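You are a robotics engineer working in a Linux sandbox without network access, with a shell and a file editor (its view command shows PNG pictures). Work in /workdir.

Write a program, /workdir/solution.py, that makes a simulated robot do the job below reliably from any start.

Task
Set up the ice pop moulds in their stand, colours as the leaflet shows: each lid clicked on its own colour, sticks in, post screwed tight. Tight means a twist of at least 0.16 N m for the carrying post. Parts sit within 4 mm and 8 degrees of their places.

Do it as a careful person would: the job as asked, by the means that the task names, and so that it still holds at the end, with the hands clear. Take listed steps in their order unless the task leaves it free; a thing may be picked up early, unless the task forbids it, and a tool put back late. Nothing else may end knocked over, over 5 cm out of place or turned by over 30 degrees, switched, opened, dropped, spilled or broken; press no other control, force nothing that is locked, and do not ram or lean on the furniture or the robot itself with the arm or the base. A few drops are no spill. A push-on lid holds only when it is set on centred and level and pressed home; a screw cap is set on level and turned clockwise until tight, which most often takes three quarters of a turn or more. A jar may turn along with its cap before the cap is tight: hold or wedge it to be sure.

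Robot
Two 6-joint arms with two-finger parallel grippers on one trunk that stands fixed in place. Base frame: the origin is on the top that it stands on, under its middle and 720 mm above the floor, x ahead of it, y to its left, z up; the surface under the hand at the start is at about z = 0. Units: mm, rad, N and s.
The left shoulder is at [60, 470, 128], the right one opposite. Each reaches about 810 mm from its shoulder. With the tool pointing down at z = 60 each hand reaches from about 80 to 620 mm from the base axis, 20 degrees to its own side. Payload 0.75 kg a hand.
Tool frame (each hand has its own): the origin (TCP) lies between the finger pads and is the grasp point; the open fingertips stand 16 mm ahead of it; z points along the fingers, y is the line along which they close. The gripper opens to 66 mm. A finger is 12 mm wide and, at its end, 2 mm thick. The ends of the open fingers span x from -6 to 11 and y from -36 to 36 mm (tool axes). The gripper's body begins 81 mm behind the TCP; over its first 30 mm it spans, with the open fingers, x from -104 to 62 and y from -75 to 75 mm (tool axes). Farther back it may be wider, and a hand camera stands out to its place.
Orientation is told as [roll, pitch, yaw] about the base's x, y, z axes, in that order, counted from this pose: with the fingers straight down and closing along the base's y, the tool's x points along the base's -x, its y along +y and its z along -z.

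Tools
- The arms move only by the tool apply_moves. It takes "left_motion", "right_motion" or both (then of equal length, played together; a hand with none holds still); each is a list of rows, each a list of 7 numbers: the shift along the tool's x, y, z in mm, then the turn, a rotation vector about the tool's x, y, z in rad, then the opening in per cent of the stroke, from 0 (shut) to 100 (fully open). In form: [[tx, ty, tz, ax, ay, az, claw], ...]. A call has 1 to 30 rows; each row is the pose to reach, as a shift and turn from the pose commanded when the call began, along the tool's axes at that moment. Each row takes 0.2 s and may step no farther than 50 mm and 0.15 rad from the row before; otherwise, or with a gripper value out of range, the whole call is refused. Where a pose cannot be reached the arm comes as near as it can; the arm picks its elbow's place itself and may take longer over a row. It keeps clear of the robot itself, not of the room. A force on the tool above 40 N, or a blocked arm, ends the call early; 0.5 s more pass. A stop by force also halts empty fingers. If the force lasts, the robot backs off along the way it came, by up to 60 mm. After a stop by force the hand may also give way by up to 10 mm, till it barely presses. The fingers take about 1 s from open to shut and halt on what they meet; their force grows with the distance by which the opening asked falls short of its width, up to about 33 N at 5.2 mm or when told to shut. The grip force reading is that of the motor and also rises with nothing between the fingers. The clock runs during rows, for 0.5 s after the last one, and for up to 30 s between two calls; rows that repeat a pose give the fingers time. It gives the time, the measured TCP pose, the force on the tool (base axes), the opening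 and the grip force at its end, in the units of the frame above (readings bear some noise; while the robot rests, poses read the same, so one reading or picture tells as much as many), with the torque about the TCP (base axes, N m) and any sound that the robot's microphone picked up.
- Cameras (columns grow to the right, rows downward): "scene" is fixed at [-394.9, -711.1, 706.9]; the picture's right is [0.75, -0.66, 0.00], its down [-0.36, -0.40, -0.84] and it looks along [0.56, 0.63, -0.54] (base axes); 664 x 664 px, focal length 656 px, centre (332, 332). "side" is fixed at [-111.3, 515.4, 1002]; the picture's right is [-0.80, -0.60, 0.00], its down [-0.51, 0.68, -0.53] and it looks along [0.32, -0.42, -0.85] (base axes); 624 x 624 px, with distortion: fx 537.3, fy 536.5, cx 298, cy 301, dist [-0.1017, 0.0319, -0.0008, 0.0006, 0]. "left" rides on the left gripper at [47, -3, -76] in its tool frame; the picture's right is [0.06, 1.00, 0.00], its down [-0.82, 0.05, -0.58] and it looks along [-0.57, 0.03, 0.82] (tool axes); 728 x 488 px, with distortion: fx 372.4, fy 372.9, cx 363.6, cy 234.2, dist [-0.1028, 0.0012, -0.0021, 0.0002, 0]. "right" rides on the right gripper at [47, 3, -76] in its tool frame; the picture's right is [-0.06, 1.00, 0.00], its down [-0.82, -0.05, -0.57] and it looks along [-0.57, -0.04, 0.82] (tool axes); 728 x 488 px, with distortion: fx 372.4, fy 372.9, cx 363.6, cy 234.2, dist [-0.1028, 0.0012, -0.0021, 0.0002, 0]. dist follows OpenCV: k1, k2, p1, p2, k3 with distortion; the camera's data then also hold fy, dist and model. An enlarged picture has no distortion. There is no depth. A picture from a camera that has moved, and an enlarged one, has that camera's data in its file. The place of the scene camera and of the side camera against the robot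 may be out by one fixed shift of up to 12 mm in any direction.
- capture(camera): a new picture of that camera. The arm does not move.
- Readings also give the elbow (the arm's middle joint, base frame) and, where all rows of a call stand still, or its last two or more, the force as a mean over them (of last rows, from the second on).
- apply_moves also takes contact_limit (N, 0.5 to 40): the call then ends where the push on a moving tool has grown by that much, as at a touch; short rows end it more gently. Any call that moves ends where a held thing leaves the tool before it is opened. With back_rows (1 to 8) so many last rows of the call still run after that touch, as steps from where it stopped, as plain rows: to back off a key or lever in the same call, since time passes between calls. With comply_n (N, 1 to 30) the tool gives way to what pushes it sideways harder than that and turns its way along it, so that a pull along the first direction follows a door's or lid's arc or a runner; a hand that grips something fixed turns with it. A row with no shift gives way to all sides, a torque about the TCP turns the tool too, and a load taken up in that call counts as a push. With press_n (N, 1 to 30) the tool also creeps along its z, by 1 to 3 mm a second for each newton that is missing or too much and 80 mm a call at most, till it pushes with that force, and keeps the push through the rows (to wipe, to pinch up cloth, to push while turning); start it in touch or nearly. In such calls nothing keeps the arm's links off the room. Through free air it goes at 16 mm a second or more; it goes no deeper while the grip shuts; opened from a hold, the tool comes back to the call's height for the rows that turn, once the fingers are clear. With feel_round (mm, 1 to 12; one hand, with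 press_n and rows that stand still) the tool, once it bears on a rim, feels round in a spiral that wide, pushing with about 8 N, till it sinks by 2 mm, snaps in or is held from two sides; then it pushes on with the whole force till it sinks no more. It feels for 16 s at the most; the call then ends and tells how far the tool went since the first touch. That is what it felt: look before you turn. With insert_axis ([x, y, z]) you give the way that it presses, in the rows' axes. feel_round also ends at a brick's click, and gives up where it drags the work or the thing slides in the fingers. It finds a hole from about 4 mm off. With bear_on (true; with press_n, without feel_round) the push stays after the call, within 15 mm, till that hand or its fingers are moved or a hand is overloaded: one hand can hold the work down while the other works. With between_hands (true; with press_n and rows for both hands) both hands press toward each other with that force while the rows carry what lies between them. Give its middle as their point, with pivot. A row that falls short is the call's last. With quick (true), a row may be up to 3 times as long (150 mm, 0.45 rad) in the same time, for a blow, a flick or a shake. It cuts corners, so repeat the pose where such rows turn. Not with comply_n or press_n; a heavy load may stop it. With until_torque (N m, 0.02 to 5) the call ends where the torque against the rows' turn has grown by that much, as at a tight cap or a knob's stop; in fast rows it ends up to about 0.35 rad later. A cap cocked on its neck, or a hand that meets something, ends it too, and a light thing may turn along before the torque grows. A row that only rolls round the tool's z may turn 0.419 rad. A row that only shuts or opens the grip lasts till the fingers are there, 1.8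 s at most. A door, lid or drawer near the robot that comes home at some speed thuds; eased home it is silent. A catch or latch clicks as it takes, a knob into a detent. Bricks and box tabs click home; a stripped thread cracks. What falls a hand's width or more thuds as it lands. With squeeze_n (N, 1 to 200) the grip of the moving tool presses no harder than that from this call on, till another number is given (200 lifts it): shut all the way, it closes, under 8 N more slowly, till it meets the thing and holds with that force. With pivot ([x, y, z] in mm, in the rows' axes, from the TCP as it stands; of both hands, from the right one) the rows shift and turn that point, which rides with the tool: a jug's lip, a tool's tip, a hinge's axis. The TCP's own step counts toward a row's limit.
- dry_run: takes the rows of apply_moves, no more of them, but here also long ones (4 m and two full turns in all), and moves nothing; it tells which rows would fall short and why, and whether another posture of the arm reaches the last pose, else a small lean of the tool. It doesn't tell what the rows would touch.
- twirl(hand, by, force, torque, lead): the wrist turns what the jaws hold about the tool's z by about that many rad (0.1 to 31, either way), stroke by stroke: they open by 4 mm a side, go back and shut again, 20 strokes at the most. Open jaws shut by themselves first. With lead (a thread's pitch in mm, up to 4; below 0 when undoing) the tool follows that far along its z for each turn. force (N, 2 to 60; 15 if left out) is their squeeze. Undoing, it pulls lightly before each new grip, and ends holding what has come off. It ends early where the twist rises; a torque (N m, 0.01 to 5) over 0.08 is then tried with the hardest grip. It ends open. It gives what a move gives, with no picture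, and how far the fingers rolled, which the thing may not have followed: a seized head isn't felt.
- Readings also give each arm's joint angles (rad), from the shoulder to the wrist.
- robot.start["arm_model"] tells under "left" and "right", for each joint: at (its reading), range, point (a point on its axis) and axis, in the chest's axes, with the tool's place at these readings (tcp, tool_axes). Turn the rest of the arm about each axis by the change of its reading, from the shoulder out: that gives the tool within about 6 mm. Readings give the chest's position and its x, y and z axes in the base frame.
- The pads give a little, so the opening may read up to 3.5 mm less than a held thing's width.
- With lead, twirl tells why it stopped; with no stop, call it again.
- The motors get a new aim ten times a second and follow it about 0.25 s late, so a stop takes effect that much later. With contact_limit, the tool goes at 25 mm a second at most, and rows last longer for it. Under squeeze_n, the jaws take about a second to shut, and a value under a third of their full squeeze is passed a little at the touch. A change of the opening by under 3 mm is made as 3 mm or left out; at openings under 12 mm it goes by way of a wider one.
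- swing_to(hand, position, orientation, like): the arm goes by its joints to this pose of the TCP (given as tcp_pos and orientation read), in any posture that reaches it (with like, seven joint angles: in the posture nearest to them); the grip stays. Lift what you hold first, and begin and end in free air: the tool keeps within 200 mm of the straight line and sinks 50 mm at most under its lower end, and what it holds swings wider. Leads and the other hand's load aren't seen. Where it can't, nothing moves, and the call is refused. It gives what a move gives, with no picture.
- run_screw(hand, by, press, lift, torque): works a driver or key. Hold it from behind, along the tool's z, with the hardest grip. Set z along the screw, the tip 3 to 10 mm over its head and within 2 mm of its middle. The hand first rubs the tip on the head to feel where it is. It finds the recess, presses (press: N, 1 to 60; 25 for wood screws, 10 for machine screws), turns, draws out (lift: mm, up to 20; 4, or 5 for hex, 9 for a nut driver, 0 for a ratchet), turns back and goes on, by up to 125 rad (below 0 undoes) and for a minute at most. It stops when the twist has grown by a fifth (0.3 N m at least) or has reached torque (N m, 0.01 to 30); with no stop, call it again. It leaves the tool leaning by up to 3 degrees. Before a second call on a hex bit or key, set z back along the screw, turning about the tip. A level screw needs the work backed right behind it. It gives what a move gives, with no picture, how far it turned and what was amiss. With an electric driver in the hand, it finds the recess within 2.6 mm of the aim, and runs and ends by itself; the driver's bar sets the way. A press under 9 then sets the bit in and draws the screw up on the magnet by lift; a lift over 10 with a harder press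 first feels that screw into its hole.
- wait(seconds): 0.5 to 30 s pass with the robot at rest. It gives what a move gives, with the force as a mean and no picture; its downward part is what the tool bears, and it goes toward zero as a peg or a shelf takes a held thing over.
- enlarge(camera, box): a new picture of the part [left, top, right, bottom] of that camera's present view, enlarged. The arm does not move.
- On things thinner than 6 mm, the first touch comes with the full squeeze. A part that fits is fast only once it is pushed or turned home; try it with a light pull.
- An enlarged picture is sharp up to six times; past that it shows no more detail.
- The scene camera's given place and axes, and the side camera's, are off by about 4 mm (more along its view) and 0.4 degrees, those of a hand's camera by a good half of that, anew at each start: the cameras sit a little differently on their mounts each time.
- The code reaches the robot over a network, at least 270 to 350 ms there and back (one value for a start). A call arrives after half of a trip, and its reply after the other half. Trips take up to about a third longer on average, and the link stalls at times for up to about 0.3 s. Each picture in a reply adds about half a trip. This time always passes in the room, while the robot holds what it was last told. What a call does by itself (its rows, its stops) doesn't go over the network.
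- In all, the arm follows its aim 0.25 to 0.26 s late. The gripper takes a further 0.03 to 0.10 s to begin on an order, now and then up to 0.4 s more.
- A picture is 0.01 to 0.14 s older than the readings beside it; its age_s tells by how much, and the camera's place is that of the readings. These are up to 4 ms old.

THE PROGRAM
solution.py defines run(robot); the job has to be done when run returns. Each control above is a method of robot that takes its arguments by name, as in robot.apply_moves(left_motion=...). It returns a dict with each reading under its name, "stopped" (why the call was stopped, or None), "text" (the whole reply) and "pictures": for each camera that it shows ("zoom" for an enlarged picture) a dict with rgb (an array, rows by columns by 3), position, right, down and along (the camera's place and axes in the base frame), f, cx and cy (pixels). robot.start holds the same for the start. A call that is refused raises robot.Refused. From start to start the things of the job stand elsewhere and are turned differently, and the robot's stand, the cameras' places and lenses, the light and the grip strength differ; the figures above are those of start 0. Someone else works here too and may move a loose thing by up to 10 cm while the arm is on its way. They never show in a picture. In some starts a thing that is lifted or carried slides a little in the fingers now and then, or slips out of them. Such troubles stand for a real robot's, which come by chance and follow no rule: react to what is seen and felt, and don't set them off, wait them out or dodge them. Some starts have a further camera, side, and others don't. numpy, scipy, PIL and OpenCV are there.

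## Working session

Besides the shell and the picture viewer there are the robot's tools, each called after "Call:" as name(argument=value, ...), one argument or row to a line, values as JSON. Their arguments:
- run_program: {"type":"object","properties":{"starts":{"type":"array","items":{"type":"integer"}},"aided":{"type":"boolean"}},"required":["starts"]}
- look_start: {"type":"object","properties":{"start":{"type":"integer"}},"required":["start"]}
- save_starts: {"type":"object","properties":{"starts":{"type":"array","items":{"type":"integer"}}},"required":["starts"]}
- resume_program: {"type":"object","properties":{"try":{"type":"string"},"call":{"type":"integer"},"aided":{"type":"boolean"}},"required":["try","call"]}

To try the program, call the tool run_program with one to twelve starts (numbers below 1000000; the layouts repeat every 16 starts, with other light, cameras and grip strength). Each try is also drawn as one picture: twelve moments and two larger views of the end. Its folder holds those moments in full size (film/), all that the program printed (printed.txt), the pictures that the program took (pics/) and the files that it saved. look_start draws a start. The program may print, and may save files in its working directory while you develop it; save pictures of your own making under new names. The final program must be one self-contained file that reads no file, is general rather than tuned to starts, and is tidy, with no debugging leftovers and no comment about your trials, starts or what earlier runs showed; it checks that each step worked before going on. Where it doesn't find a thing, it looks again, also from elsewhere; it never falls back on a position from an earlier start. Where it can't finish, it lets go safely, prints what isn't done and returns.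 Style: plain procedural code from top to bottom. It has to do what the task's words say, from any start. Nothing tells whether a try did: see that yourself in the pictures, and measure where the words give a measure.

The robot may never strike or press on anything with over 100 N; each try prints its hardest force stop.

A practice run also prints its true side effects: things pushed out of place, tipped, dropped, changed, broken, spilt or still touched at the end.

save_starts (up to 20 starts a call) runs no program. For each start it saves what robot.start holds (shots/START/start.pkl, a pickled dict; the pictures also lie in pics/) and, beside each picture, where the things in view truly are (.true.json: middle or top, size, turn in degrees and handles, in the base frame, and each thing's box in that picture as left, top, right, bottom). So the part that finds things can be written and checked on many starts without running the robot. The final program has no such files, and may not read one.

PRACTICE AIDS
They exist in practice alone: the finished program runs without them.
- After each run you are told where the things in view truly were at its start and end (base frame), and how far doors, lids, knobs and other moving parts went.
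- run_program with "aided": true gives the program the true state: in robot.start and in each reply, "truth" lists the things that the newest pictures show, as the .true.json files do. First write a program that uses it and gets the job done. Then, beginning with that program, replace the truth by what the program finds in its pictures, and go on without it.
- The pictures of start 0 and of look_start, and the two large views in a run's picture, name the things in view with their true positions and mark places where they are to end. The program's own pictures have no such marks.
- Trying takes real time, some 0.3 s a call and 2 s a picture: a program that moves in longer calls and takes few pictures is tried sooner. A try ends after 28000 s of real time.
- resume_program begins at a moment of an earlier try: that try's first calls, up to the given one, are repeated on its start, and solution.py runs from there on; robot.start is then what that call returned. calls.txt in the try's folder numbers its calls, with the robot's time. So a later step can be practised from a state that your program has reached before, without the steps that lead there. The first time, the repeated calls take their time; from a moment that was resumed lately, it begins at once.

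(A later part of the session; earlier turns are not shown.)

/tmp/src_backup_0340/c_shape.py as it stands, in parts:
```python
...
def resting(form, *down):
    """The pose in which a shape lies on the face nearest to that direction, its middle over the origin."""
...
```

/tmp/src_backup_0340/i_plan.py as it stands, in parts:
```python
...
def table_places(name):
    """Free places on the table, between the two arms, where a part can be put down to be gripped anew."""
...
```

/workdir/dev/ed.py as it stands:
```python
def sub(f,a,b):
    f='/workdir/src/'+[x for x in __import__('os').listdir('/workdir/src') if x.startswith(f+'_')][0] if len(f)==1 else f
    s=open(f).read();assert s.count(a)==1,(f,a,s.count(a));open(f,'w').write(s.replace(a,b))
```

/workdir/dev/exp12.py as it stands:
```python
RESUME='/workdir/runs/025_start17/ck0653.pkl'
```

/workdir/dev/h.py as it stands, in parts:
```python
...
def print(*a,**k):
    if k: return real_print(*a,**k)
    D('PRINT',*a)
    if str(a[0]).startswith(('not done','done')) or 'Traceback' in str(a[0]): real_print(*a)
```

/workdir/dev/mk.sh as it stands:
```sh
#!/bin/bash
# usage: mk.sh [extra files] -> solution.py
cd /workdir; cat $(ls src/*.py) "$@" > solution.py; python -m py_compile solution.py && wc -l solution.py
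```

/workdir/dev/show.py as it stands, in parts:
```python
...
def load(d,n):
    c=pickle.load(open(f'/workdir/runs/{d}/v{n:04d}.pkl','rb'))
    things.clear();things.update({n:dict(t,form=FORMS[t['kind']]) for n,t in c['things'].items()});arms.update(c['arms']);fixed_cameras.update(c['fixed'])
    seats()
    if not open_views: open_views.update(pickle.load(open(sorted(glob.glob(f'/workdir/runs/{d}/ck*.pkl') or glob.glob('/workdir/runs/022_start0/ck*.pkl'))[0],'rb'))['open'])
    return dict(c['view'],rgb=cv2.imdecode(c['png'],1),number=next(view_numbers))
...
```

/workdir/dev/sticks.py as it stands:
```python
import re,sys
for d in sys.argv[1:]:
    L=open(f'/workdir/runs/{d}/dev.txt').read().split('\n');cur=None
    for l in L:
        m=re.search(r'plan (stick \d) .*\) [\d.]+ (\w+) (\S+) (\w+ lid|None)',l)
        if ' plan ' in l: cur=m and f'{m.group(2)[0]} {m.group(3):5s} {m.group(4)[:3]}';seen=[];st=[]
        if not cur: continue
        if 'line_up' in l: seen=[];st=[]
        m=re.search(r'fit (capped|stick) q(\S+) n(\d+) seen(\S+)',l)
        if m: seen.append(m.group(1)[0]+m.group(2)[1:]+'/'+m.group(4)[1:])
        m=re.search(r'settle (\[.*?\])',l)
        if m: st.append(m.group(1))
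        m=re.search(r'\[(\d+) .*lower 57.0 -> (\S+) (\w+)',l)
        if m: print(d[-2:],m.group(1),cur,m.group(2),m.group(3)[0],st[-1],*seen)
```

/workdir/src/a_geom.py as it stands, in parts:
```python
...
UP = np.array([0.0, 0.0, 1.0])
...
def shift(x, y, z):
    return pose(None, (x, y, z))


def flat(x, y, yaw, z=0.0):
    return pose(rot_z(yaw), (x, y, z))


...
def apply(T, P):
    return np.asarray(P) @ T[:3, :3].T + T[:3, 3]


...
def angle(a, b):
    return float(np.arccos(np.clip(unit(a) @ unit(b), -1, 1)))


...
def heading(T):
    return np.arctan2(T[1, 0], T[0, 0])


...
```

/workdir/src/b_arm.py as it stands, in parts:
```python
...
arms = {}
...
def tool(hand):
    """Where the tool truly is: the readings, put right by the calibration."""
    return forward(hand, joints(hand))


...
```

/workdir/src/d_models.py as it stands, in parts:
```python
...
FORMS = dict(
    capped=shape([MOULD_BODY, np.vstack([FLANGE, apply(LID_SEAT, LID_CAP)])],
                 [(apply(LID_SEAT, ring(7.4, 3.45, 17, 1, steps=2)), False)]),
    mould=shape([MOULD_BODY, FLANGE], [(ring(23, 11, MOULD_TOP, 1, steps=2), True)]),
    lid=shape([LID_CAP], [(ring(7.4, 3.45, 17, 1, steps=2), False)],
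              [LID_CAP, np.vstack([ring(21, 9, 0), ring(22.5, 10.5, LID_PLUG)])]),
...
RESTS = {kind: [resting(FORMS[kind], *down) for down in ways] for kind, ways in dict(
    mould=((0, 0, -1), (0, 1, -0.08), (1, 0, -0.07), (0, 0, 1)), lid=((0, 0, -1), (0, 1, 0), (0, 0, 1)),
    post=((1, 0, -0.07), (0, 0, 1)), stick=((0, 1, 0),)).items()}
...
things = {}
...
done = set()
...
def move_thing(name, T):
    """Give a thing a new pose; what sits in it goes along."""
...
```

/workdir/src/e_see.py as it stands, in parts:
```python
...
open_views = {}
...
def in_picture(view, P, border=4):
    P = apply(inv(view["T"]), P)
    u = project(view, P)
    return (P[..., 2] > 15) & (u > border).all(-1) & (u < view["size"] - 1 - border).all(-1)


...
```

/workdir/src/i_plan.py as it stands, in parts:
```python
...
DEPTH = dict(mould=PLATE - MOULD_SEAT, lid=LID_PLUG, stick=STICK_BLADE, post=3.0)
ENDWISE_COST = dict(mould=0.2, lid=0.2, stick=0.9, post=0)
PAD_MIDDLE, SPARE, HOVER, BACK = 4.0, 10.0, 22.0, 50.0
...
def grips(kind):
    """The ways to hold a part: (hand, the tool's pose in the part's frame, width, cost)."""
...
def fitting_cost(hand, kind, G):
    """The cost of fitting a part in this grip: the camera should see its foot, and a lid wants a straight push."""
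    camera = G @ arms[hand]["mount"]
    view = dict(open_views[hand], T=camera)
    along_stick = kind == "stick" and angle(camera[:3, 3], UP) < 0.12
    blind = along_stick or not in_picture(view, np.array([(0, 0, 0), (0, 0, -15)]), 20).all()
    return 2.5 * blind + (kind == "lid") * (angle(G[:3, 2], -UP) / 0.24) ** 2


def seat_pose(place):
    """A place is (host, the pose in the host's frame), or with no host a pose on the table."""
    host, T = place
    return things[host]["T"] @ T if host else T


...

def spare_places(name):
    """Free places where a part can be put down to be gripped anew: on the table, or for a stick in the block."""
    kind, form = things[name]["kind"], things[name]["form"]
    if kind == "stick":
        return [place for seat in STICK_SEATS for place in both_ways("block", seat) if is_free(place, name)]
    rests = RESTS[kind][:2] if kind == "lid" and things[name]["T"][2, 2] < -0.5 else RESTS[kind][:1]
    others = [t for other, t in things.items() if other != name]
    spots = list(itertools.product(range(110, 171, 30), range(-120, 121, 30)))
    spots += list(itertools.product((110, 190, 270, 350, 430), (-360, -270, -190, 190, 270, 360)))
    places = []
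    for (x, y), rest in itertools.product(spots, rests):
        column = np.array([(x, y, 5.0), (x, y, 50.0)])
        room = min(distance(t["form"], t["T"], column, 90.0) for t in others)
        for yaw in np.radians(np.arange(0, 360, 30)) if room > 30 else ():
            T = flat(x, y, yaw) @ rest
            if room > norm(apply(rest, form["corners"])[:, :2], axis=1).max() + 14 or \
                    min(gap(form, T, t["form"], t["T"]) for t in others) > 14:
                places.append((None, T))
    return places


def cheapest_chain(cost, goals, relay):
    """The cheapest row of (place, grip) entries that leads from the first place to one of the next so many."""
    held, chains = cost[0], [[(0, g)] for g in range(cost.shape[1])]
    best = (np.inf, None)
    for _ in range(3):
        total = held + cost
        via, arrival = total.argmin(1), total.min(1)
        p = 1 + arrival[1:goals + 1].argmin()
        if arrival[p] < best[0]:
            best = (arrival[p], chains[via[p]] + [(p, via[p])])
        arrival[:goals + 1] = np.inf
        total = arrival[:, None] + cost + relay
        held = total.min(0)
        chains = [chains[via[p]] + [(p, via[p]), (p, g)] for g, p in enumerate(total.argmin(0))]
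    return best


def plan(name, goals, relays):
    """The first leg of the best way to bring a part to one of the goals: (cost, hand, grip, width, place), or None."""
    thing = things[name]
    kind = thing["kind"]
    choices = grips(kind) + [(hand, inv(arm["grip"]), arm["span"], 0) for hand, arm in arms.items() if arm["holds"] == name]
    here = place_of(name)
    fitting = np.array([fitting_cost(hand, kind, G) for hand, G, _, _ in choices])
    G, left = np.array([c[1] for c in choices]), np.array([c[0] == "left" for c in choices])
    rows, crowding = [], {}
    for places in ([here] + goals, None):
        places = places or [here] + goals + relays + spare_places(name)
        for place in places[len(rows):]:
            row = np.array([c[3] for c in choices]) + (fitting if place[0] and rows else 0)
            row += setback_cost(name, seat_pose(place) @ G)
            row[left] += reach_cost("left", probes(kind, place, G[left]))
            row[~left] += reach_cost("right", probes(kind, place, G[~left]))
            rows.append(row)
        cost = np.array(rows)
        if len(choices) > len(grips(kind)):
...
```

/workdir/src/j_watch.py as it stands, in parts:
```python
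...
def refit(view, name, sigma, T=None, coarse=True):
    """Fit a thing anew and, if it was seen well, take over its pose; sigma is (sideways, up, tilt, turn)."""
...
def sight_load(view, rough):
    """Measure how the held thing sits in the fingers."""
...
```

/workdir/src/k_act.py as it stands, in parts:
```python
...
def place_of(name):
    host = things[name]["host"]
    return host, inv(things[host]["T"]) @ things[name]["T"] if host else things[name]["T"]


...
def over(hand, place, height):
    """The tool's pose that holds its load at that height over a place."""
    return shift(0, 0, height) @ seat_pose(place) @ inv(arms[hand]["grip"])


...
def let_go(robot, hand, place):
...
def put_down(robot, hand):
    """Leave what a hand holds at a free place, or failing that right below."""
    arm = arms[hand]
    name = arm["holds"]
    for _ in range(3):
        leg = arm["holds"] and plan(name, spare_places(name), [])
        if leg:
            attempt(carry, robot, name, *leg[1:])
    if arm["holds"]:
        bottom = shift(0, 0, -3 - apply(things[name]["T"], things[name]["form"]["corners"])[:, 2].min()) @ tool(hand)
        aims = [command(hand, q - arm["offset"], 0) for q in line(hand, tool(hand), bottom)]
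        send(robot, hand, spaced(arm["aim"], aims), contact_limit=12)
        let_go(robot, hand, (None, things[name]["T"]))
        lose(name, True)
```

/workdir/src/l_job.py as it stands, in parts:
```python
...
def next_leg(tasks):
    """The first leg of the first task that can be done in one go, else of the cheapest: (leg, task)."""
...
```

View /workdir/v/a.png

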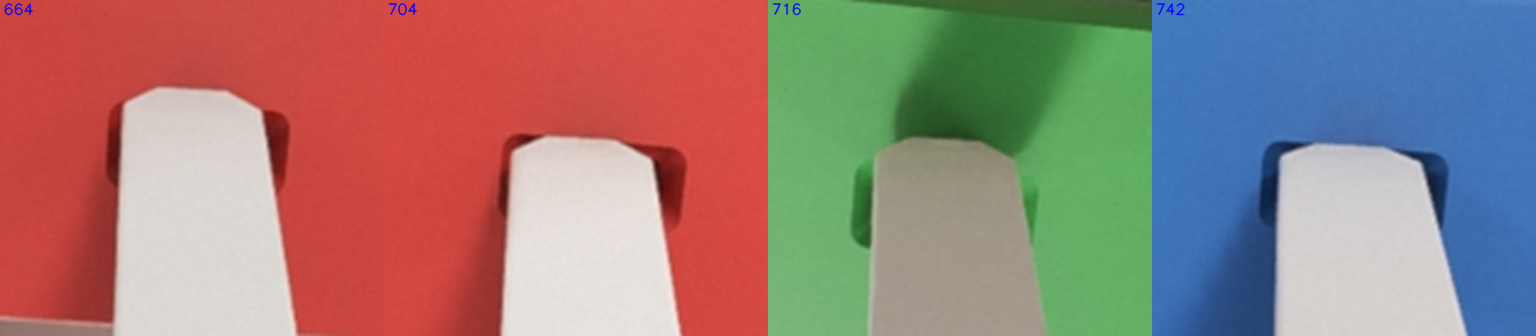

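```bash
cd /workdir; cat > dev/t22.py <<'E'
exec(open('/workdir/dev/show.py').read().split("if __name__")[0])
ims=[]
for n,lid in ((657,'red'),(659,'red'),(664,'red'),(695,'red'),(699,'red'),(704,'red'),(710,'green'),(712,'green'),(716,'green'),(735,'blue'),(738,'blue'),(742,'blue')):
    v=load('034_start17',n);a=arms['left'];Ti=inv(v['tool']);top=(0,0,98)
    g0=a['grip'].copy();m0=apply(things[lid+' mould']['T'],top);ok=sight_load(v,False)
    ok2=refit(v,lid+' mould',(3,2,0.015,0.025));m1=apply(things[lid+' mould']['T'],top)
    print(n,'tip',g0[:3,3].round(1),'->',a['grip'][:3,3].round(1),ok,'lid in tool',apply(Ti,m0).round(1),'->',apply(Ti,m1).round(1),ok2,'base',m1.round(1),np.degrees(v['read']).round(1))
E
python dev/t22.py
```

```text
657 tip [  2.7  -0.2 100.7] -> [  4.5  -0.1 101.2] True lid in tool [  4.   -0.6 122.1] -> [  7.2  -0.7 122.5] True base [315.5 106.8 105.5] [-53.4  17.8  64.9  -2.8  97.4 -51.9]
659 tip [  4.4  -0.1 101.8] -> [  4.4   0.1 101.1] True lid in tool [  4.1   0.1 107. ] -> [  4.7   0.1 106.4] True base [314.8 106.8 106.1] [-54.1  16.7  69.5  -2.3  93.5 -53. ]
664 tip [  4.4   0.1 101.1] -> [  4.7   0.1 100.4] True lid in tool [ 2.7  0.4 99.1] -> [ 2.6  0.9 99.1] True base [314.9 107.2 106.1] [-53.6  16.4  71.4  -3.5  91.9 -52.3]
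695 tip [ 1.7 -0.4 92.7] -> [ 2.5 -0.2 94.3] True lid in tool [  3.5  -1.  113.4] -> [  3.8  -1.2 113.5] True base [314.3 107.3 105.9] [-54.2  16.6  68.4  -2.2  95.  -52.9]
699 tip [ 2.5 -0.2 94.5] -> [ 1.8  0.2 95.8] True lid in tool [  1.8  -0.6 100. ] -> [ 1.1 -0.5 99.9] True base [315.3 107.4 105.8] [-53.3  17.7  69.3  -3.8  94.1 -52.4]
704 tip [ 1.8  0.2 95.8] -> [ 2.2  0.6 95.4] True lid in tool [ 1.1  2.  94.1] -> [ 1.3  1.7 94. ] True base [314.9 107.2 106. ] [-53.1  17.   71.5  -4.5  91.7 -53.1]
710 tip [ 1.8  0.2 95.8] -> [ 1.8  0.8 96.3] True lid in tool [  3.7   0.3 116.9] -> [  6.8   0.7 116. ] True base [238.3 106.6 106.7] [-63.8   8.6  79.1  -3.1  93.1 116. ]
712 tip [ 1.8  0.8 96.6] -> [ 1.8  1.1 96.3] True lid in tool [  1.6   1.3 103. ] -> [  1.4   1.4 102.7] True base [237.9 106.6 106.9] [-63.8   8.5  81.7  -2.1  90.2 115.8]
716 tip [ 1.8  1.1 96.3] -> [ 2.3 -0.2 97.5] True lid in tool [-1.9  0.3 93.3] -> [-1.9  0.2 93.9] True base [237.9 106.7 106.2] [-65.4   7.8  84.6   0.6  87.  113.6]
735 tip [-6.9 -0.8 93.2] -> [-6.7 -0.8 93.2] True lid in tool [ -7.9  -1.7 114.1] -> [ -5.1  -1.6 115.6] True base [235.   21.4 105. ] [-65.4  29.7  47.5  -7.8 106.  -67.9]
738 tip [-7.1 -0.9 94.4] -> [-6.9 -0.5 93.5] True lid in tool [ -6.9  -0.7 100.6] -> [-6.6 -0.5 99. ] True base [235.   21.6 106.5] [-65.7  28.6  52.2  -7.7 102.3 -67.3]
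742 tip [-6.9 -0.5 93.5] -> [-6.3 -0.4 93.1] True lid in tool [-8.   0.4 90.2] -> [-7.9  0.  90. ] True base [234.9  21.3 106.6] [-64.7  28.7  53.9  -9.8 101.  -66.5]
```

```bash
cd /workdir; cat > /tmp/e.py <<'E'
exec(open('/workdir/dev/ed.py').read())
sub('k','''    """The tool's pose that holds its load at that height over a place."""
    return shift(0, 0, height) @ seat_pose(place) @ inv(arms[hand]["grip"])
''','''    """The tool's pose that holds its load at that height over a place; for a seat, upright and in line with its mouth."""
    T = seat_pose(place)
    if place[0]:
        mouth = apply(T, (0, 0, DEPTH[things[arms[hand]["holds"]]["kind"]]))
        T = flat(*mouth[:2], heading(T), T[2, 3])
    return shift(0, 0, height) @ T @ inv(arms[hand]["grip"])
''')
sub('i','stick=0.9, post=0)','stick=0.4, post=0)')
sub('i','''    along_stick = kind == "stick" and angle(camera[:3, 3], UP) < 0.12
    blind = along_stick or not in_picture(view, np.array([(0, 0, 0), (0, 0, -15)]), 20).all()
    return 2.5 * blind + (kind == "lid") * (angle(G[:3, 2], -UP) / 0.24) ** 2
''','''    blind = not in_picture(view, np.array([(0, 0, 0), (0, 0, -15)]), 20).all()
    if kind == "stick":
        return np.inf if blind else 2.5 * (angle(camera[:3, 3], UP) < 0.12)
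    return 2.5 * blind + (kind == "lid") * (angle(G[:3, 2], -UP) / 0.24) ** 2
''')
s=open('/workdir/src/i_plan.py').read();i=s.index('def spare_places(');j=s.index('    others = [t for other')
s=s[:i]+'''def table_places(name, rests):
    """Free places on the table, between the two arms, where a part can be put down in one of these resting poses."""
    form = things[name]["form"]
'''+s[j:]
open('/workdir/src/i_plan.py','w').write(s)
sub('i','''    here = place_of(name)
''','''    here = place_of(name)
    rests = RESTS[kind][:2] if kind == "lid" and thing["T"][2, 2] < -0.5 else RESTS[kind][:1]
''')
sub('i','relays + spare_places(name)','relays + table_places(name, rests)')
sub('k','''    for _ in range(3):
        leg = arm["holds"] and plan(name, spare_places(name), [])
''','''    thing = things[name]
    for rest in (RESTS[thing["kind"]][0], resting(thing["form"], *-thing["T"][2, :3])):
        leg = arm["holds"] and plan(name, table_places(name, [rest]), [])
''')
sub('k','''apply(things[name]["T"], things[name]["form"]["corners"])[:, 2].min()) @ tool(hand)''','''apply(thing["T"], thing["form"]["corners"])[:, 2].min()) @ tool(hand)''')
sub('k','let_go(robot, hand, (None, things[name]["T"]))','let_go(robot, hand, (None, thing["T"]))')
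E
python /tmp/e.py; cat > dev/t23.py <<'E'
exec(open('/workdir/dev/show.py').read().split("if __name__")[0])
c=pickle.load(open('/workdir/runs/025_start17/ck0653.pkl','rb'));open_views.update(c['open']);arms.update(c['arms'])
def gd(G): return f"{'xy'[int(abs(G[1,1])>.5)]}{np.degrees(np.arctan2(G[2,0],-G[2,2])):.0f}"
print([(gd(G),round(co+fitting_cost(h,'stick',G),1)) for h,G,w,co in grips('stick') if h=='left' and G[0,0]+G[0,1]+G[1,0]+G[1,1]<9][::1])
E
python dev/t23.py | cut -c1-900; dev/mk.sh dev/h.py dev/exp12.py
```

```text
[('x-135', inf), ('x-110', inf), ('x-90', inf), ('x-70', inf), ('x-57', inf), ('x-57', inf), ('x-45', inf), ('x-45', inf), ('x-34', inf), ('x-24', inf), ('x-16', inf), ('x-10', 0.4), ('x-5', 0.4), ('x0', 0.4), ('x5', 0.4), ('x10', 0.4), ('x16', 2.9), ('x24', 2.9), ('x34', 2.9), ('x45', 0.4), ('x45', 2.0), ('x57', 0.4), ('x57', 2.0), ('x70', 0.4), ('x90', 0.4), ('x110', inf), ('x135', inf), ('x157', inf), ('x-135', inf), ('x-110', inf), ('x-90', inf), ('x-70', inf), ('x-57', inf), ('x-57', inf), ('x-45', inf), ('x-45', inf), ('x-34', inf), ('x-24', inf), ('x-16', inf), ('x-10', 0.4), ('x-5', 0.4), ('x0', 0.4), ('x5', 0.4), ('x10', 0.4), ('x16', 2.9), ('x24', 2.9), ('x34', 2.9), ('x45', 0.4), ('x45', 2.0), ('x57', 0.4), ('x57', 2.0), ('x70', 0.4), ('x90', 0.4), ('x110', inf), ('x135', inf), ('x157', inf), ('y-135', inf), ('y-110', inf), ('y-90', inf), ('y-70', inf), ('y-57', inf), ('y-45',
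2249 solution.py
```

Call:
resume_program(
  try="025_start17",
  call=653,
)

```text
start 17: the program ran to its end; ended at 2071 s after 199 calls; force stops 0; side effects: none; picture: runs/035_start17/film.png
truly, at the start (base frame, mm): red mould middle [489.0, 274.0, 44.0], turned -87.0 degrees; pop stick middle [270.0, -247.0, 61.0], turned -82.0 degrees; orange mould middle [395.0, 111.0, 44.0], turned 102.0 degrees; pop stick middle [276.0, -291.0, 61.0], turned -82.0 degrees; yellow mould middle [435.0, 207.0, 44.0], turned 174.0 degrees; pop stick middle [282.0, -336.0, 61.0], turned -82.0 degrees; green mould middle [220.0, 485.0, 44.0], turned -171.0 degrees; pop stick middle [226.0, -253.0, 61.0], turned -82.0 degrees; blue mould middle [397.0, 446.0, 44.0], turned 44.0 degrees; pop stick middle [233.0, -297.0, 61.0], turned -82.0 degrees; purple mould middle [120.0, 284.0, 44.0], turned 154.0 degrees; pop stick middle [239.0, -342.0, 61.0], turned -82.0 degrees; red lid middle [379.0, -263.0, 9.0], turned -74.0 degrees; orange lid middle [151.0, -282.0, 9.0], turned 124.0 degrees; yellow lid middle [345.0, -461.0, 9.0], turned -141.0 degrees; green lid middle [410.0, -83.0, 9.0], turned -121.0 degrees
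truly, at the end (base frame, mm): red mould middle [316.0, 104.0, 52.0], turned -90.0 degrees; pop stick middle [236.0, 105.0, 94.0], turned 89.0 degrees; orange mould middle [315.0, 19.0, 52.0], turned -90.0 degrees; pop stick middle [235.0, 20.0, 94.0], turned 90.0 degrees; yellow mould middle [315.0, -64.0, 52.0], turned 90.0 degrees; pop stick middle [236.0, -65.0, 94.0], turned 90.0 degrees; green mould middle [236.0, 105.0, 52.0], turned 90.0 degrees; pop stick middle [316.0, 105.0, 94.0], turned 89.0 degrees; blue mould middle [234.0, 20.0, 52.0], turned -90.0 degrees; pop stick middle [315.0, 19.0, 94.0], turned -90.0 degrees; purple mould middle [236.0, -65.0, 52.0], turned 90.0 degrees; pop stick middle [316.0, -65.0, 94.0], turned -90.0 degrees; red lid middle [316.0, 104.0, 98.0], turned -91.0 degrees; orange lid middle [315.0, 19.0, 98.0], turned -90.0 degrees; yellow lid middle [315.0, -64.0, 98.0], turned 90.0 degrees; green lid middle [236.0, 105.0, 98.0], turned 89.0 degrees
done
```

```bash
cd /workdir; python dev/sticks.py 035_start17; grep -e plan -e FAILED -e '!! [as]' -e LOST runs/035_start17/dev.txt | cut -c1-150
```

```text
17 662 l x0    red 56.2 T [ 0.3 -0.4 -0.6] s.73/.61 c.92/.52 s.64/.67 c.62/.49
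17 688 r x10   blu 57.9 T [-0.3  0.4 -0.4] s.65/.65 c.86/.43 s.68/.64 c.82/.40
17 715 l x-5   gre 57.2 T [-0.5  0.4  0.7] s.75/.71 c.87/.52 s.70/.70 c.82/.50
17 742 r x10   blu 57.0 T [-0.5 -0.6 -1.1] s.98/.63 c.93/.34 s.63/.57 c.83/.39
17 772 l x5    ora 58.0 T [-1.3  0.1 -1.3] s.66/.74 c.89/.51 s.59/.68 c.94/.37
17 800 r x10   blu 57.2 T [ 0.6 -1.4 -1.7] s.87/.57 c.95/.32 s.75/.57 c.84/.37
17 823 r y0    yel 58.5 T [0.7 0.8 0. ] s.86/.75 c.93/.46 s.83/.76 c.88/.49
17 846 r y0    pur 57.2 T [ 1.3  0.3 -0.1] s.93/.67 c.91/.49 s.76/.65 c.85/.47
[653 0] plan stick 1 (319.0,108.0,128.9|-90.4 t0.3) 0.7 left x0 red lid (319.1,106.8,40.8|89.6 t0.3)
[666 1613] plan stick 2 (271.1,-243.6,8.1|-81.8 t0.0) 3.2 right x10 blue lid (235.9,21.7,40.3|-90.0 t0.8)
[692 1682] plan stick 2 (234.0,21.9,39.9|-89.8 t1.4) 0.8 left x-5 green lid (235.8,107.6,39.5|89.7 t0.8)
[719 1748] plan stick 3 (236.4,-294.5,8.2|-81.8 t0.0) 3.5 right x10 blue lid (239.5,22.1,40.6|90.1 t0.6)
[746 1817] plan stick 3 (234.1,21.0,39.9|89.9 t1.3) 1.0 left x5 orange lid (315.8,21.9,39.5|-90.0 t0.4)
[776 1893] plan stick 4 (277.4,-288.3,8.8|-81.8 t0.0) 1.0 right x10 blue lid (237.7,21.9,40.5|90.2 t0.6)
[804 1958] plan stick 5 (240.0,-339.7,9.6|-81.8 t0.0) 0.0 right y0 yellow lid (316.6,-62.3,39.6|-89.7 t0.4)
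[827 2013] plan stick 6 (284.9,-332.6,8.9|-81.8 t0.0) 0.0 right y0 purple lid (236.3,-60.8,44.2|90.6 t0.2)
```

```bash
cd /workdir; dev/mk.sh dev/h.py; cat > dev/ev.sh <<'E'
#!/bin/bash
for d in /workdir/runs/$1*; do echo "== $(basename $d): $(grep -c ' plan ' $d/dev.txt) legs; $(grep END $d/dev.txt | cut -c1-32)"; grep -e FAILED -e '!! [as]' -e LOST -e REFUSED -e CRASH -e 'PUT' -e 'PRINT no ' $d/dev.txt | grep -v -e "'heard': 'snap'" -e 'torque against' -e "None {'stops so far" | cut -c1-140 | head -${2:-25}; done
E
chmod +x dev/ev.sh; df -h /workdir | tail -1; du -sh runs
```

```text
2248 solution.py
/dev/vda        252G  4.3G   77G   6% /
2.7G	runs
```

Call:
run_program(
  starts=[34,35,21,22],
)

```text
start 34: the program ran to its end; ended at 207 s after 69 calls; force stops 0; side effects: none; picture: runs/036_start34/film.png
truly, at the start (base frame, mm): red mould middle [395.0, 516.0, 44.0], turned -53.0 degrees; pop stick middle [96.0, -141.0, 61.0], turned -78.0 degrees; orange mould middle [433.0, 239.0, 44.0], turned 59.0 degrees; pop stick middle [105.0, -185.0, 61.0], turned -78.0 degrees; yellow mould middle [409.0, 148.0, 44.0], turned -53.0 degrees; pop stick middle [114.0, -229.0, 61.0], turned -78.0 degrees; green mould middle [431.0, 346.0, 44.0], turned -107.0 degrees; pop stick middle [52.0, -150.0, 61.0], turned -78.0 degrees; blue mould middle [99.0, 238.0, 44.0], turned 123.0 degrees; pop stick middle [62.0, -194.0, 61.0], turned -78.0 degrees; purple mould middle [181.0, 364.0, 44.0], turned -114.0 degrees; pop stick middle [71.0, -238.0, 61.0], turned -78.0 degrees; red lid middle [533.0, -326.0, 9.0], turned 54.0 degrees; orange lid middle [163.0, -352.0, 9.0], turned 111.0 degrees; yellow lid middle [335.0, -317.0, 9.0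], turned 87.0 degrees; green lid middle [404.0, 33.0, 9.0], turned 164.0 degrees
truly, at the end (base frame, mm): red mould middle [395.0, 516.0, 44.0], turned -53.0 degrees; pop stick middle [96.0, -141.0, 61.0], turned -78.0 degrees; orange mould middle [433.0, 239.0, 44.0], turned 59.0 degrees; pop stick middle [105.0, -185.0, 61.0], turned -78.0 degrees; yellow mould middle [409.0, 148.0, 44.0], turned -53.0 degrees; pop stick middle [114.0, -229.0, 61.0], turned -78.0 degrees; green mould middle [431.0, 346.0, 44.0], turned -107.0 degrees; pop stick middle [52.0, -150.0, 61.0], turned -78.0 degrees; blue mould middle [99.0, 238.0, 44.0], turned 123.0 degrees; pop stick middle [62.0, -194.0, 61.0], turned -78.0 degrees; purple mould middle [181.0, 364.0, 44.0], turned -114.0 degrees; pop stick middle [71.0, -238.0, 61.0], turned -78.0 degrees; red lid middle [533.0, -326.0, 9.0], turned 54.0 degrees; orange lid middle [163.0, -352.0, 9.0], turned 111.0 degrees; yellow lid middle [335.0, -317.0, 9.0], turned 87.0 degrees; green lid middle [404.0, 33.0, 9.0], turned 164.0 degrees

start 35: the program ran to its end; ended at 199 s after 70 calls; force stops 0; side effects: none; picture: runs/036_start35/film.png
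truly, at the start (base frame, mm): red mould middle [314.0, 422.0, 13.0], turned -12.0 degrees; pop stick middle [263.0, -291.0, 61.0], turned -94.0 degrees; orange mould middle [394.0, 71.0, 44.0], turned -42.0 degrees; pop stick middle [260.0, -336.0, 61.0], turned -94.0 degrees; yellow mould middle [473.0, 320.0, 44.0], turned -11.0 degrees; pop stick middle [257.0, -381.0, 61.0], turned -94.0 degrees; green mould middle [402.0, 169.0, 44.0], turned 114.0 degrees; pop stick middle [220.0, -288.0, 61.0], turned -94.0 degrees; blue mould middle [171.0, 382.0, 44.0], turned 68.0 degrees; pop stick middle [216.0, -333.0, 61.0], turned -94.0 degrees; purple mould middle [98.0, 199.0, 44.0], turned -12.0 degrees; pop stick middle [213.0, -378.0, 61.0], turned -94.0 degrees; red lid middle [365.0, -289.0, 9.0], turned 65.0 degrees; orange lid middle [199.0, -470.0, 9.0], turned 63.0 degrees; yellow lid middle [29.0, -134.0, 9.0], turned -62.0 degrees; green lid middle [422.0, -491.0, 9.0], turned 180.0 degrees
truly, at the end (base frame, mm): red mould middle [314.0, 422.0, 13.0], turned -12.0 degrees; pop stick middle [263.0, -291.0, 61.0], turned -94.0 degrees; orange mould middle [394.0, 71.0, 44.0], turned -42.0 degrees; pop stick middle [260.0, -336.0, 61.0], turned -94.0 degrees; yellow mould middle [473.0, 320.0, 44.0], turned -11.0 degrees; pop stick middle [257.0, -381.0, 61.0], turned -94.0 degrees; green mould middle [402.0, 169.0, 44.0], turned 114.0 degrees; pop stick middle [220.0, -288.0, 61.0], turned -94.0 degrees; blue mould middle [171.0, 382.0, 44.0], turned 68.0 degrees; pop stick middle [216.0, -333.0, 61.0], turned -94.0 degrees; purple mould middle [98.0, 199.0, 44.0], turned -12.0 degrees; pop stick middle [213.0, -378.0, 61.0], turned -94.0 degrees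; red lid middle [365.0, -289.0, 9.0], turned 65.0 degrees; orange lid middle [199.0, -470.0, 9.0], turned 63.0 degrees; yellow lid middle [29.0, -134.0, 9.0], turned -62.0 degrees; green lid middle [422.0, -491.0, 9.0], turned 180.0 degrees

start 21: the program ran to its end; ended at 213 s after 73 calls; force stops 0; side effects: none; picture: runs/036_start21/film.png
truly, at the start (base frame, mm): red mould middle [71.0, 87.0, 44.0], turned -82.0 degrees; pop stick middle [232.0, -235.0, 61.0], turned -90.0 degrees; orange mould middle [547.0, 235.0, 44.0], turned -146.0 degrees; pop stick middle [232.0, -280.0, 61.0], turned -90.0 degrees; yellow mould middle [427.0, 32.0, 44.0], turned -85.0 degrees; pop stick middle [232.0, -325.0, 61.0], turned -90.0 degrees; green mould middle [404.0, 137.0, 44.0], turned 19.0 degrees; pop stick middle [188.0, -235.0, 61.0], turned -90.0 degrees; blue mould middle [434.0, 256.0, 44.0], turned -160.0 degrees; pop stick middle [188.0, -280.0, 61.0], turned -90.0 degrees; purple mould middle [443.0, 386.0, 44.0], turned -13.0 degrees; pop stick middle [188.0, -325.0, 61.0], turned -90.0 degrees; red lid middle [71.0, -90.0, 9.0], turned -104.0 degrees; orange lid middle [73.0, -288.0, 9.0], turned 106.0 degrees; yellow lid middle [317.0, -322.0, 9.0], turned -30.0 degrees; green lid middle [417.0, -143.0, 9.0], turned 153.0 degrees
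truly, at the end (base frame, mm): red mould middle [71.0, 87.0, 44.0], turned -82.0 degrees; pop stick middle [232.0, -235.0, 61.0], turned -90.0 degrees; orange mould middle [547.0, 235.0, 44.0], turned -146.0 degrees; pop stick middle [232.0, -280.0, 61.0], turned -90.0 degrees; yellow mould middle [427.0, 32.0, 44.0], turned -85.0 degrees; pop stick middle [232.0, -325.0, 61.0], turned -90.0 degrees; green mould middle [404.0, 137.0, 44.0], turned 19.0 degrees; pop stick middle [188.0, -235.0, 61.0], turned -90.0 degrees; blue mould middle [434.0, 256.0, 44.0], turned -160.0 degrees; pop stick middle [188.0, -280.0, 61.0], turned -90.0 degrees; purple mould middle [443.0, 386.0, 44.0], turned -13.0 degrees; pop stick middle [188.0, -325.0, 61.0], turned -90.0 degrees; red lid middle [71.0, -90.0, 9.0], turned -104.0 degrees; orange lid middle [73.0, -288.0, 9.0], turned 106.0 degrees; yellow lid middle [317.0, -322.0, 9.0], turned -30.0 degrees; green lid middle [417.0, -143.0, 9.0], turned 153.0 degrees

start 22: the program ran to its end; ended at 224 s after 73 calls; force stops 0; side effects: none; picture: runs/036_start22/film.png
truly, at the start (base frame, mm): red mould middle [497.0, 314.0, 44.0], turned 74.0 degrees; pop stick middle [224.0, -273.0, 61.0], turned -85.0 degrees; orange mould middle [68.0, 287.0, 44.0], turned 50.0 degrees; pop stick middle [228.0, -318.0, 61.0], turned -85.0 degrees; yellow mould middle [79.0, 188.0, 44.0], turned 148.0 degrees; pop stick middle [231.0, -363.0, 61.0], turned -85.0 degrees; green mould middle [166.0, 335.0, 44.0], turned -124.0 degrees; pop stick middle [180.0, -277.0, 61.0], turned -85.0 degrees; blue mould middle [451.0, 198.0, 44.0], turned -164.0 degrees; pop stick middle [184.0, -322.0, 61.0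], turned -85.0 degrees; purple mould middle [397.0, 109.0, 44.0], turned 88.0 degrees; pop stick middle [187.0, -367.0, 61.0], turned -85.0 degrees; red lid middle [363.0, -418.0, 9.0], turned 17.0 degrees; orange lid middle [398.0, -146.0, 9.0], turned 79.0 degrees; yellow lid middle [381.0, -338.0, 9.0], turned 100.0 degrees; green lid middle [374.0, -230.0, 9.0], turned 17.0 degrees
truly, at the end (base frame, mm): red mould middle [497.0, 314.0, 44.0], turned 74.0 degrees; pop stick middle [224.0, -273.0, 61.0], turned -85.0 degrees; orange mould middle [68.0, 287.0, 44.0], turned 50.0 degrees; pop stick middle [228.0, -318.0, 61.0], turned -85.0 degrees; yellow mould middle [79.0, 188.0, 44.0], turned 148.0 degrees; pop stick middle [231.0, -363.0, 61.0], turned -85.0 degrees; green mould middle [166.0, 335.0, 44.0], turned -124.0 degrees; pop stick middle [180.0, -277.0, 61.0], turned -85.0 degrees; blue mould middle [451.0, 198.0, 44.0], turned -164.0 degrees; pop stick middle [184.0, -322.0, 61.0], turned -85.0 degrees; purple mould middle [397.0, 109.0, 44.0], turned 88.0 degrees; pop stick middle [187.0, -367.0, 61.0], turned -85.0 degrees; red lid middle [363.0, -418.0, 9.0], turned 17.0 degrees; orange lid middle [398.0, -146.0, 9.0], turned 79.0 degrees; yellow lid middle [381.0, -338.0, 9.0], turned 100.0 degrees; green lid middle [374.0, -230.0, 9.0], turned 17.0 degrees
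```

```bash
cd /workdir; dev/ev.sh 036
```

```text
== 036_start21: 0 legs; [73 212] END real 212s {'robot':
[73 212] CRASH Traceback (most recent call last):
== 036_start22: 0 legs; [73 224] END real 215s {'robot':
[73 224] CRASH Traceback (most recent call last):
== 036_start34: 0 legs; [69 206] END real 211s {'robot':
[69 206] CRASH Traceback (most recent call last):
== 036_start35: 0 legs; [70 198] END real 208s {'robot':
[70 198] CRASH Traceback (most recent call last):
```

```bash
cd /workdir; grep -A40 CRASH runs/036_start21/dev.txt | tail -22 | cut -c1-160
```

```text
           ~^^^^^^^^
  File "solution.py", line 2076, in next_leg
    leg = plan(*task)
  File "solution.py", line 1556, in plan
    row[left] += reach_cost("left", probes(kind, place, G[left]))
numpy._core._exceptions._UFuncOutputCastingError: Cannot cast ufunc 'add' output from dtype('float64') to dtype('int64') with casting rule 'same_kind'

[73 212] PRINT   File "solution.py", line 2095, in work_off
    found = next_leg(sorted(tasks, key=lambda task: task[0] != last))
  File "solution.py", line 2186, in g
    try: o=f(*a,**k)
           ~^^^^^^^^
  File "solution.py", line 2186, in g
    try: o=f(*a,**k)
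           ~^^^^^^^^
  File "solution.py", line 2076, in next_leg
    leg = plan(*task)
  File "solution.py", line 1556, in plan
    row[left] += reach_cost("left", probes(kind, place, G[left]))
numpy._core._exceptions._UFuncOutputCastingError: Cannot cast ufunc 'add' output from dtype('float64') to dtype('int64') with casting rule 'same_kind'

[73 212] END real 212s {'robot': '(0.0,0.0,0.0|0.0 t0.0)', 'stand': '(272.9,15.9,0.0|89.6 t0.0)', 'leaflet': '(496.4,-37.5,0.0|-3.9 t0.0)', 'block': '(204.2,-28
```

```bash
cd /workdir; cat > /tmp/e.py <<'E'
exec(open('/workdir/dev/ed.py').read())
sub('i','stick=0.4, post=0)','stick=0.4, post=0.0)')
E
python /tmp/e.py; cat > dev/virt.py <<'E'
exec(open('/workdir/dev/lib.py').read())
def gd(G): return f"{'xy'[int(abs(G[1,1])>.5)]}{np.degrees(np.arctan2(G[2,0],-G[2,2])):.0f}"
for d in sys.argv[1:]:
    c=pickle.load(open(sorted(glob.glob(f'/workdir/runs/{d}/ck*.pkl'))[0],'rb'));things.clear();done.clear()
    things.update({n:dict(t,form=FORMS[t['kind']]) for n,t in c['things'].items()});arms.update(c['arms']);open_views.update(c['open']);order=c['extra']['order']
    out=[];t0=time.time()
    for f in (post_tasks,mould_tasks,lid_tasks,stick_tasks):
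        last=None
        for _ in range(20):
            found=next_leg(sorted([t for t in f(order) if t[0] in things],key=lambda t:t[0]!=last))
            if not found: break
            (cost,h,G,w,place),(last,goals,_)=found
            things[last].update(host=place[0],seat=place[1]);move_thing(last,seat_pose(place))
            fin=any(place is g for g in goals)
            if fin: done.add(last)
            out.append(f"{last[:2]}{last.split()[-1][0]}:{h[0]}{gd(G)}{'' if fin else '>'}{cost:.1f}")
    print(d,len(done),f'{time.time()-t0:.0f}s',' '.join(out))
E
python dev/virt.py 036_start34 036_start35 & python dev/virt.py 036_start21 036_start22; wait
```

```text
036_start21 17 22s pop:ry763.6 yem:ry240.6 pum:ly-100.1 orm:lx-161.2 blm:lx-160.7 rem:ly00.0 grm:ly00.0 rel:ly00.5 yel:ry00.5 grl:ry-162.1 pul:ry00.5 orl:ry0>2.5 orl:lx-51.0 st1:ry0>2.0 st1:ly-160.5 st2:ry0>2.0 st2:ly-160.5 st6:ry573.8 st3:ry00.0 st4:ry00.0
036_start22 19 40s pop:ly763.8 yem:ly0>1.5 yem:ry00.0 pum:ly0>1.6 pum:ry50.1 blm:lx-160.7 rem:ly00.0 grm:ly-100.1 orm:ly0>5.0 orm:rx-163.5 rel:ry-101.7 orl:rx-51.0 yel:ry00.5 grl:ry-50.7 bll:lx-51.1 pul:ry00.5 st1:ry243.2 st2:ry163.3 st3:rx50.9 st4:rx00.8 st5:ry00.0 st6:ry00.0
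036_start34 19 33s pop:ry763.8 yem:ly-100.1 pum:ly00.0 orm:lx-160.7 blm:lx-160.7 rem:ly00.0 grm:ly00.0 rel:ry0>2.0 rel:ly00.5 yel:ry00.5 grl:ly00.5 pul:ry00.5 bll:ry0>2.5 bll:lx-51.0 orl:rx5>3.0 orl:lx-51.0 st1:ry0>1.5 st1:ly-50.0 st2:ry0>1.5 st2:ly-50.0 st6:ry0>2.6 st6:lx51.1 st3:ry0>2.4 st3:lx100.9 st4:ry50.0 st5:ry00.0
036_start35 19 38s pop:ly764.4 yem:ly0>1.5 yem:ry00.0 pum:ly0>1.6 pum:ry-100.1 blm:lx341.7 grm:ly00.0 orm:ly0>2.3 orm:rx-160.8 rem:lx573.6 rel:ry-101.5 yel:ry00.8 grl:ry-50.6 bll:rx-51.1 pul:ry00.5 orl:rx24>3.6 orl:rx-51.0 st1:ry243.2 st2:ry163.3 st3:rx50.9 st4:rx00.8 st5:ry00.0 st6:ry00.0
```

```bash
cd /workdir; sed -i 's/else 2.5 \* (angle(camera\[:3, 3\], UP) < 0.12)/else 6.0 * (angle(camera[:3, 3], UP) < 0.12)/' src/i_plan.py; grep survey runs/036_start21/dev.txt | head -1 | cut -c1-1300; python - <<'E'
import cv2
cv2.imwrite('/workdir/v/a.png',cv2.imread('/workdir/shots/5/pics/000_scene.png'))
E
```

```text
[73 212] survey {'left': array([-0.2,  0.8, -0.3, -0.6, -0.5, -6.4]), 'right': array([ 0.3,  1. ,  0.2, -3.1,  1.3,  2.9])} {'robot': '(0.0,0.0,0.0|0.0 t0.0)', 'stand': '(272.9,15.9,0.0|89.6 t0.0)', 'leaflet': '(496.4,-37.5,0.0|-3.9 t0.0)', 'block': '(204.2,-281.8,0.0|-90.3 t0.0)', 'tray': '(290.6,307.2,0.0|-90.6 t0.0)', 'stick 1': '(182.4,-236.7,7.0|-90.3 t0.0)', 'stick 2': '(226.4,-237.0,7.0|-90.3 t0.0)', 'stick 3': '(182.2,-281.7,7.0|-90.3 t0.0)', 'stick 4': '(226.2,-282.0,7.0|-90.3 t0.0)', 'stick 5': '(182.0,-326.7,7.0|-90.3 t0.0)', 'stick 6': '(226.0,-327.0,7.0|-90.3 t0.0)', 'red mould': '(68.2,85.6,-1.0|97.5 t0.9)', 'orange mould': '(547.3,230.6,-0.6|33.6 t0.2)', 'yellow mould': '(424.1,27.0,-0.1|94.3 t0.7)', 'green mould': '(402.6,131.4,-0.4|19.3 t0.4)', 'blue mould': '(436.0,252.3,-0.3|19.9 t0.1)', 'purple mould': '(444.5,382.1,-0.9|166.7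 t0.3)', 'red lid': '(70.0,-93.8,1.1|75.5 t0.3)', 'orange lid': '(66.0,-288.7,0.9|105.3 t0.3)', 'yellow lid': '(311.6,-329.2,-0.7|148.9 t0.3)', 'green lid': '(412.9,-145.8,-0.8|153.4 t0.3)', 'blue lid': '(206.1,-406.5,0.0|22.4 t0.2)', 'purple lid': '(329.8,-183.5,-0.6|12.6 t0.4)', 'post': '(-4.4,-83.5,8.0|-17.7 t86.2)'}
```

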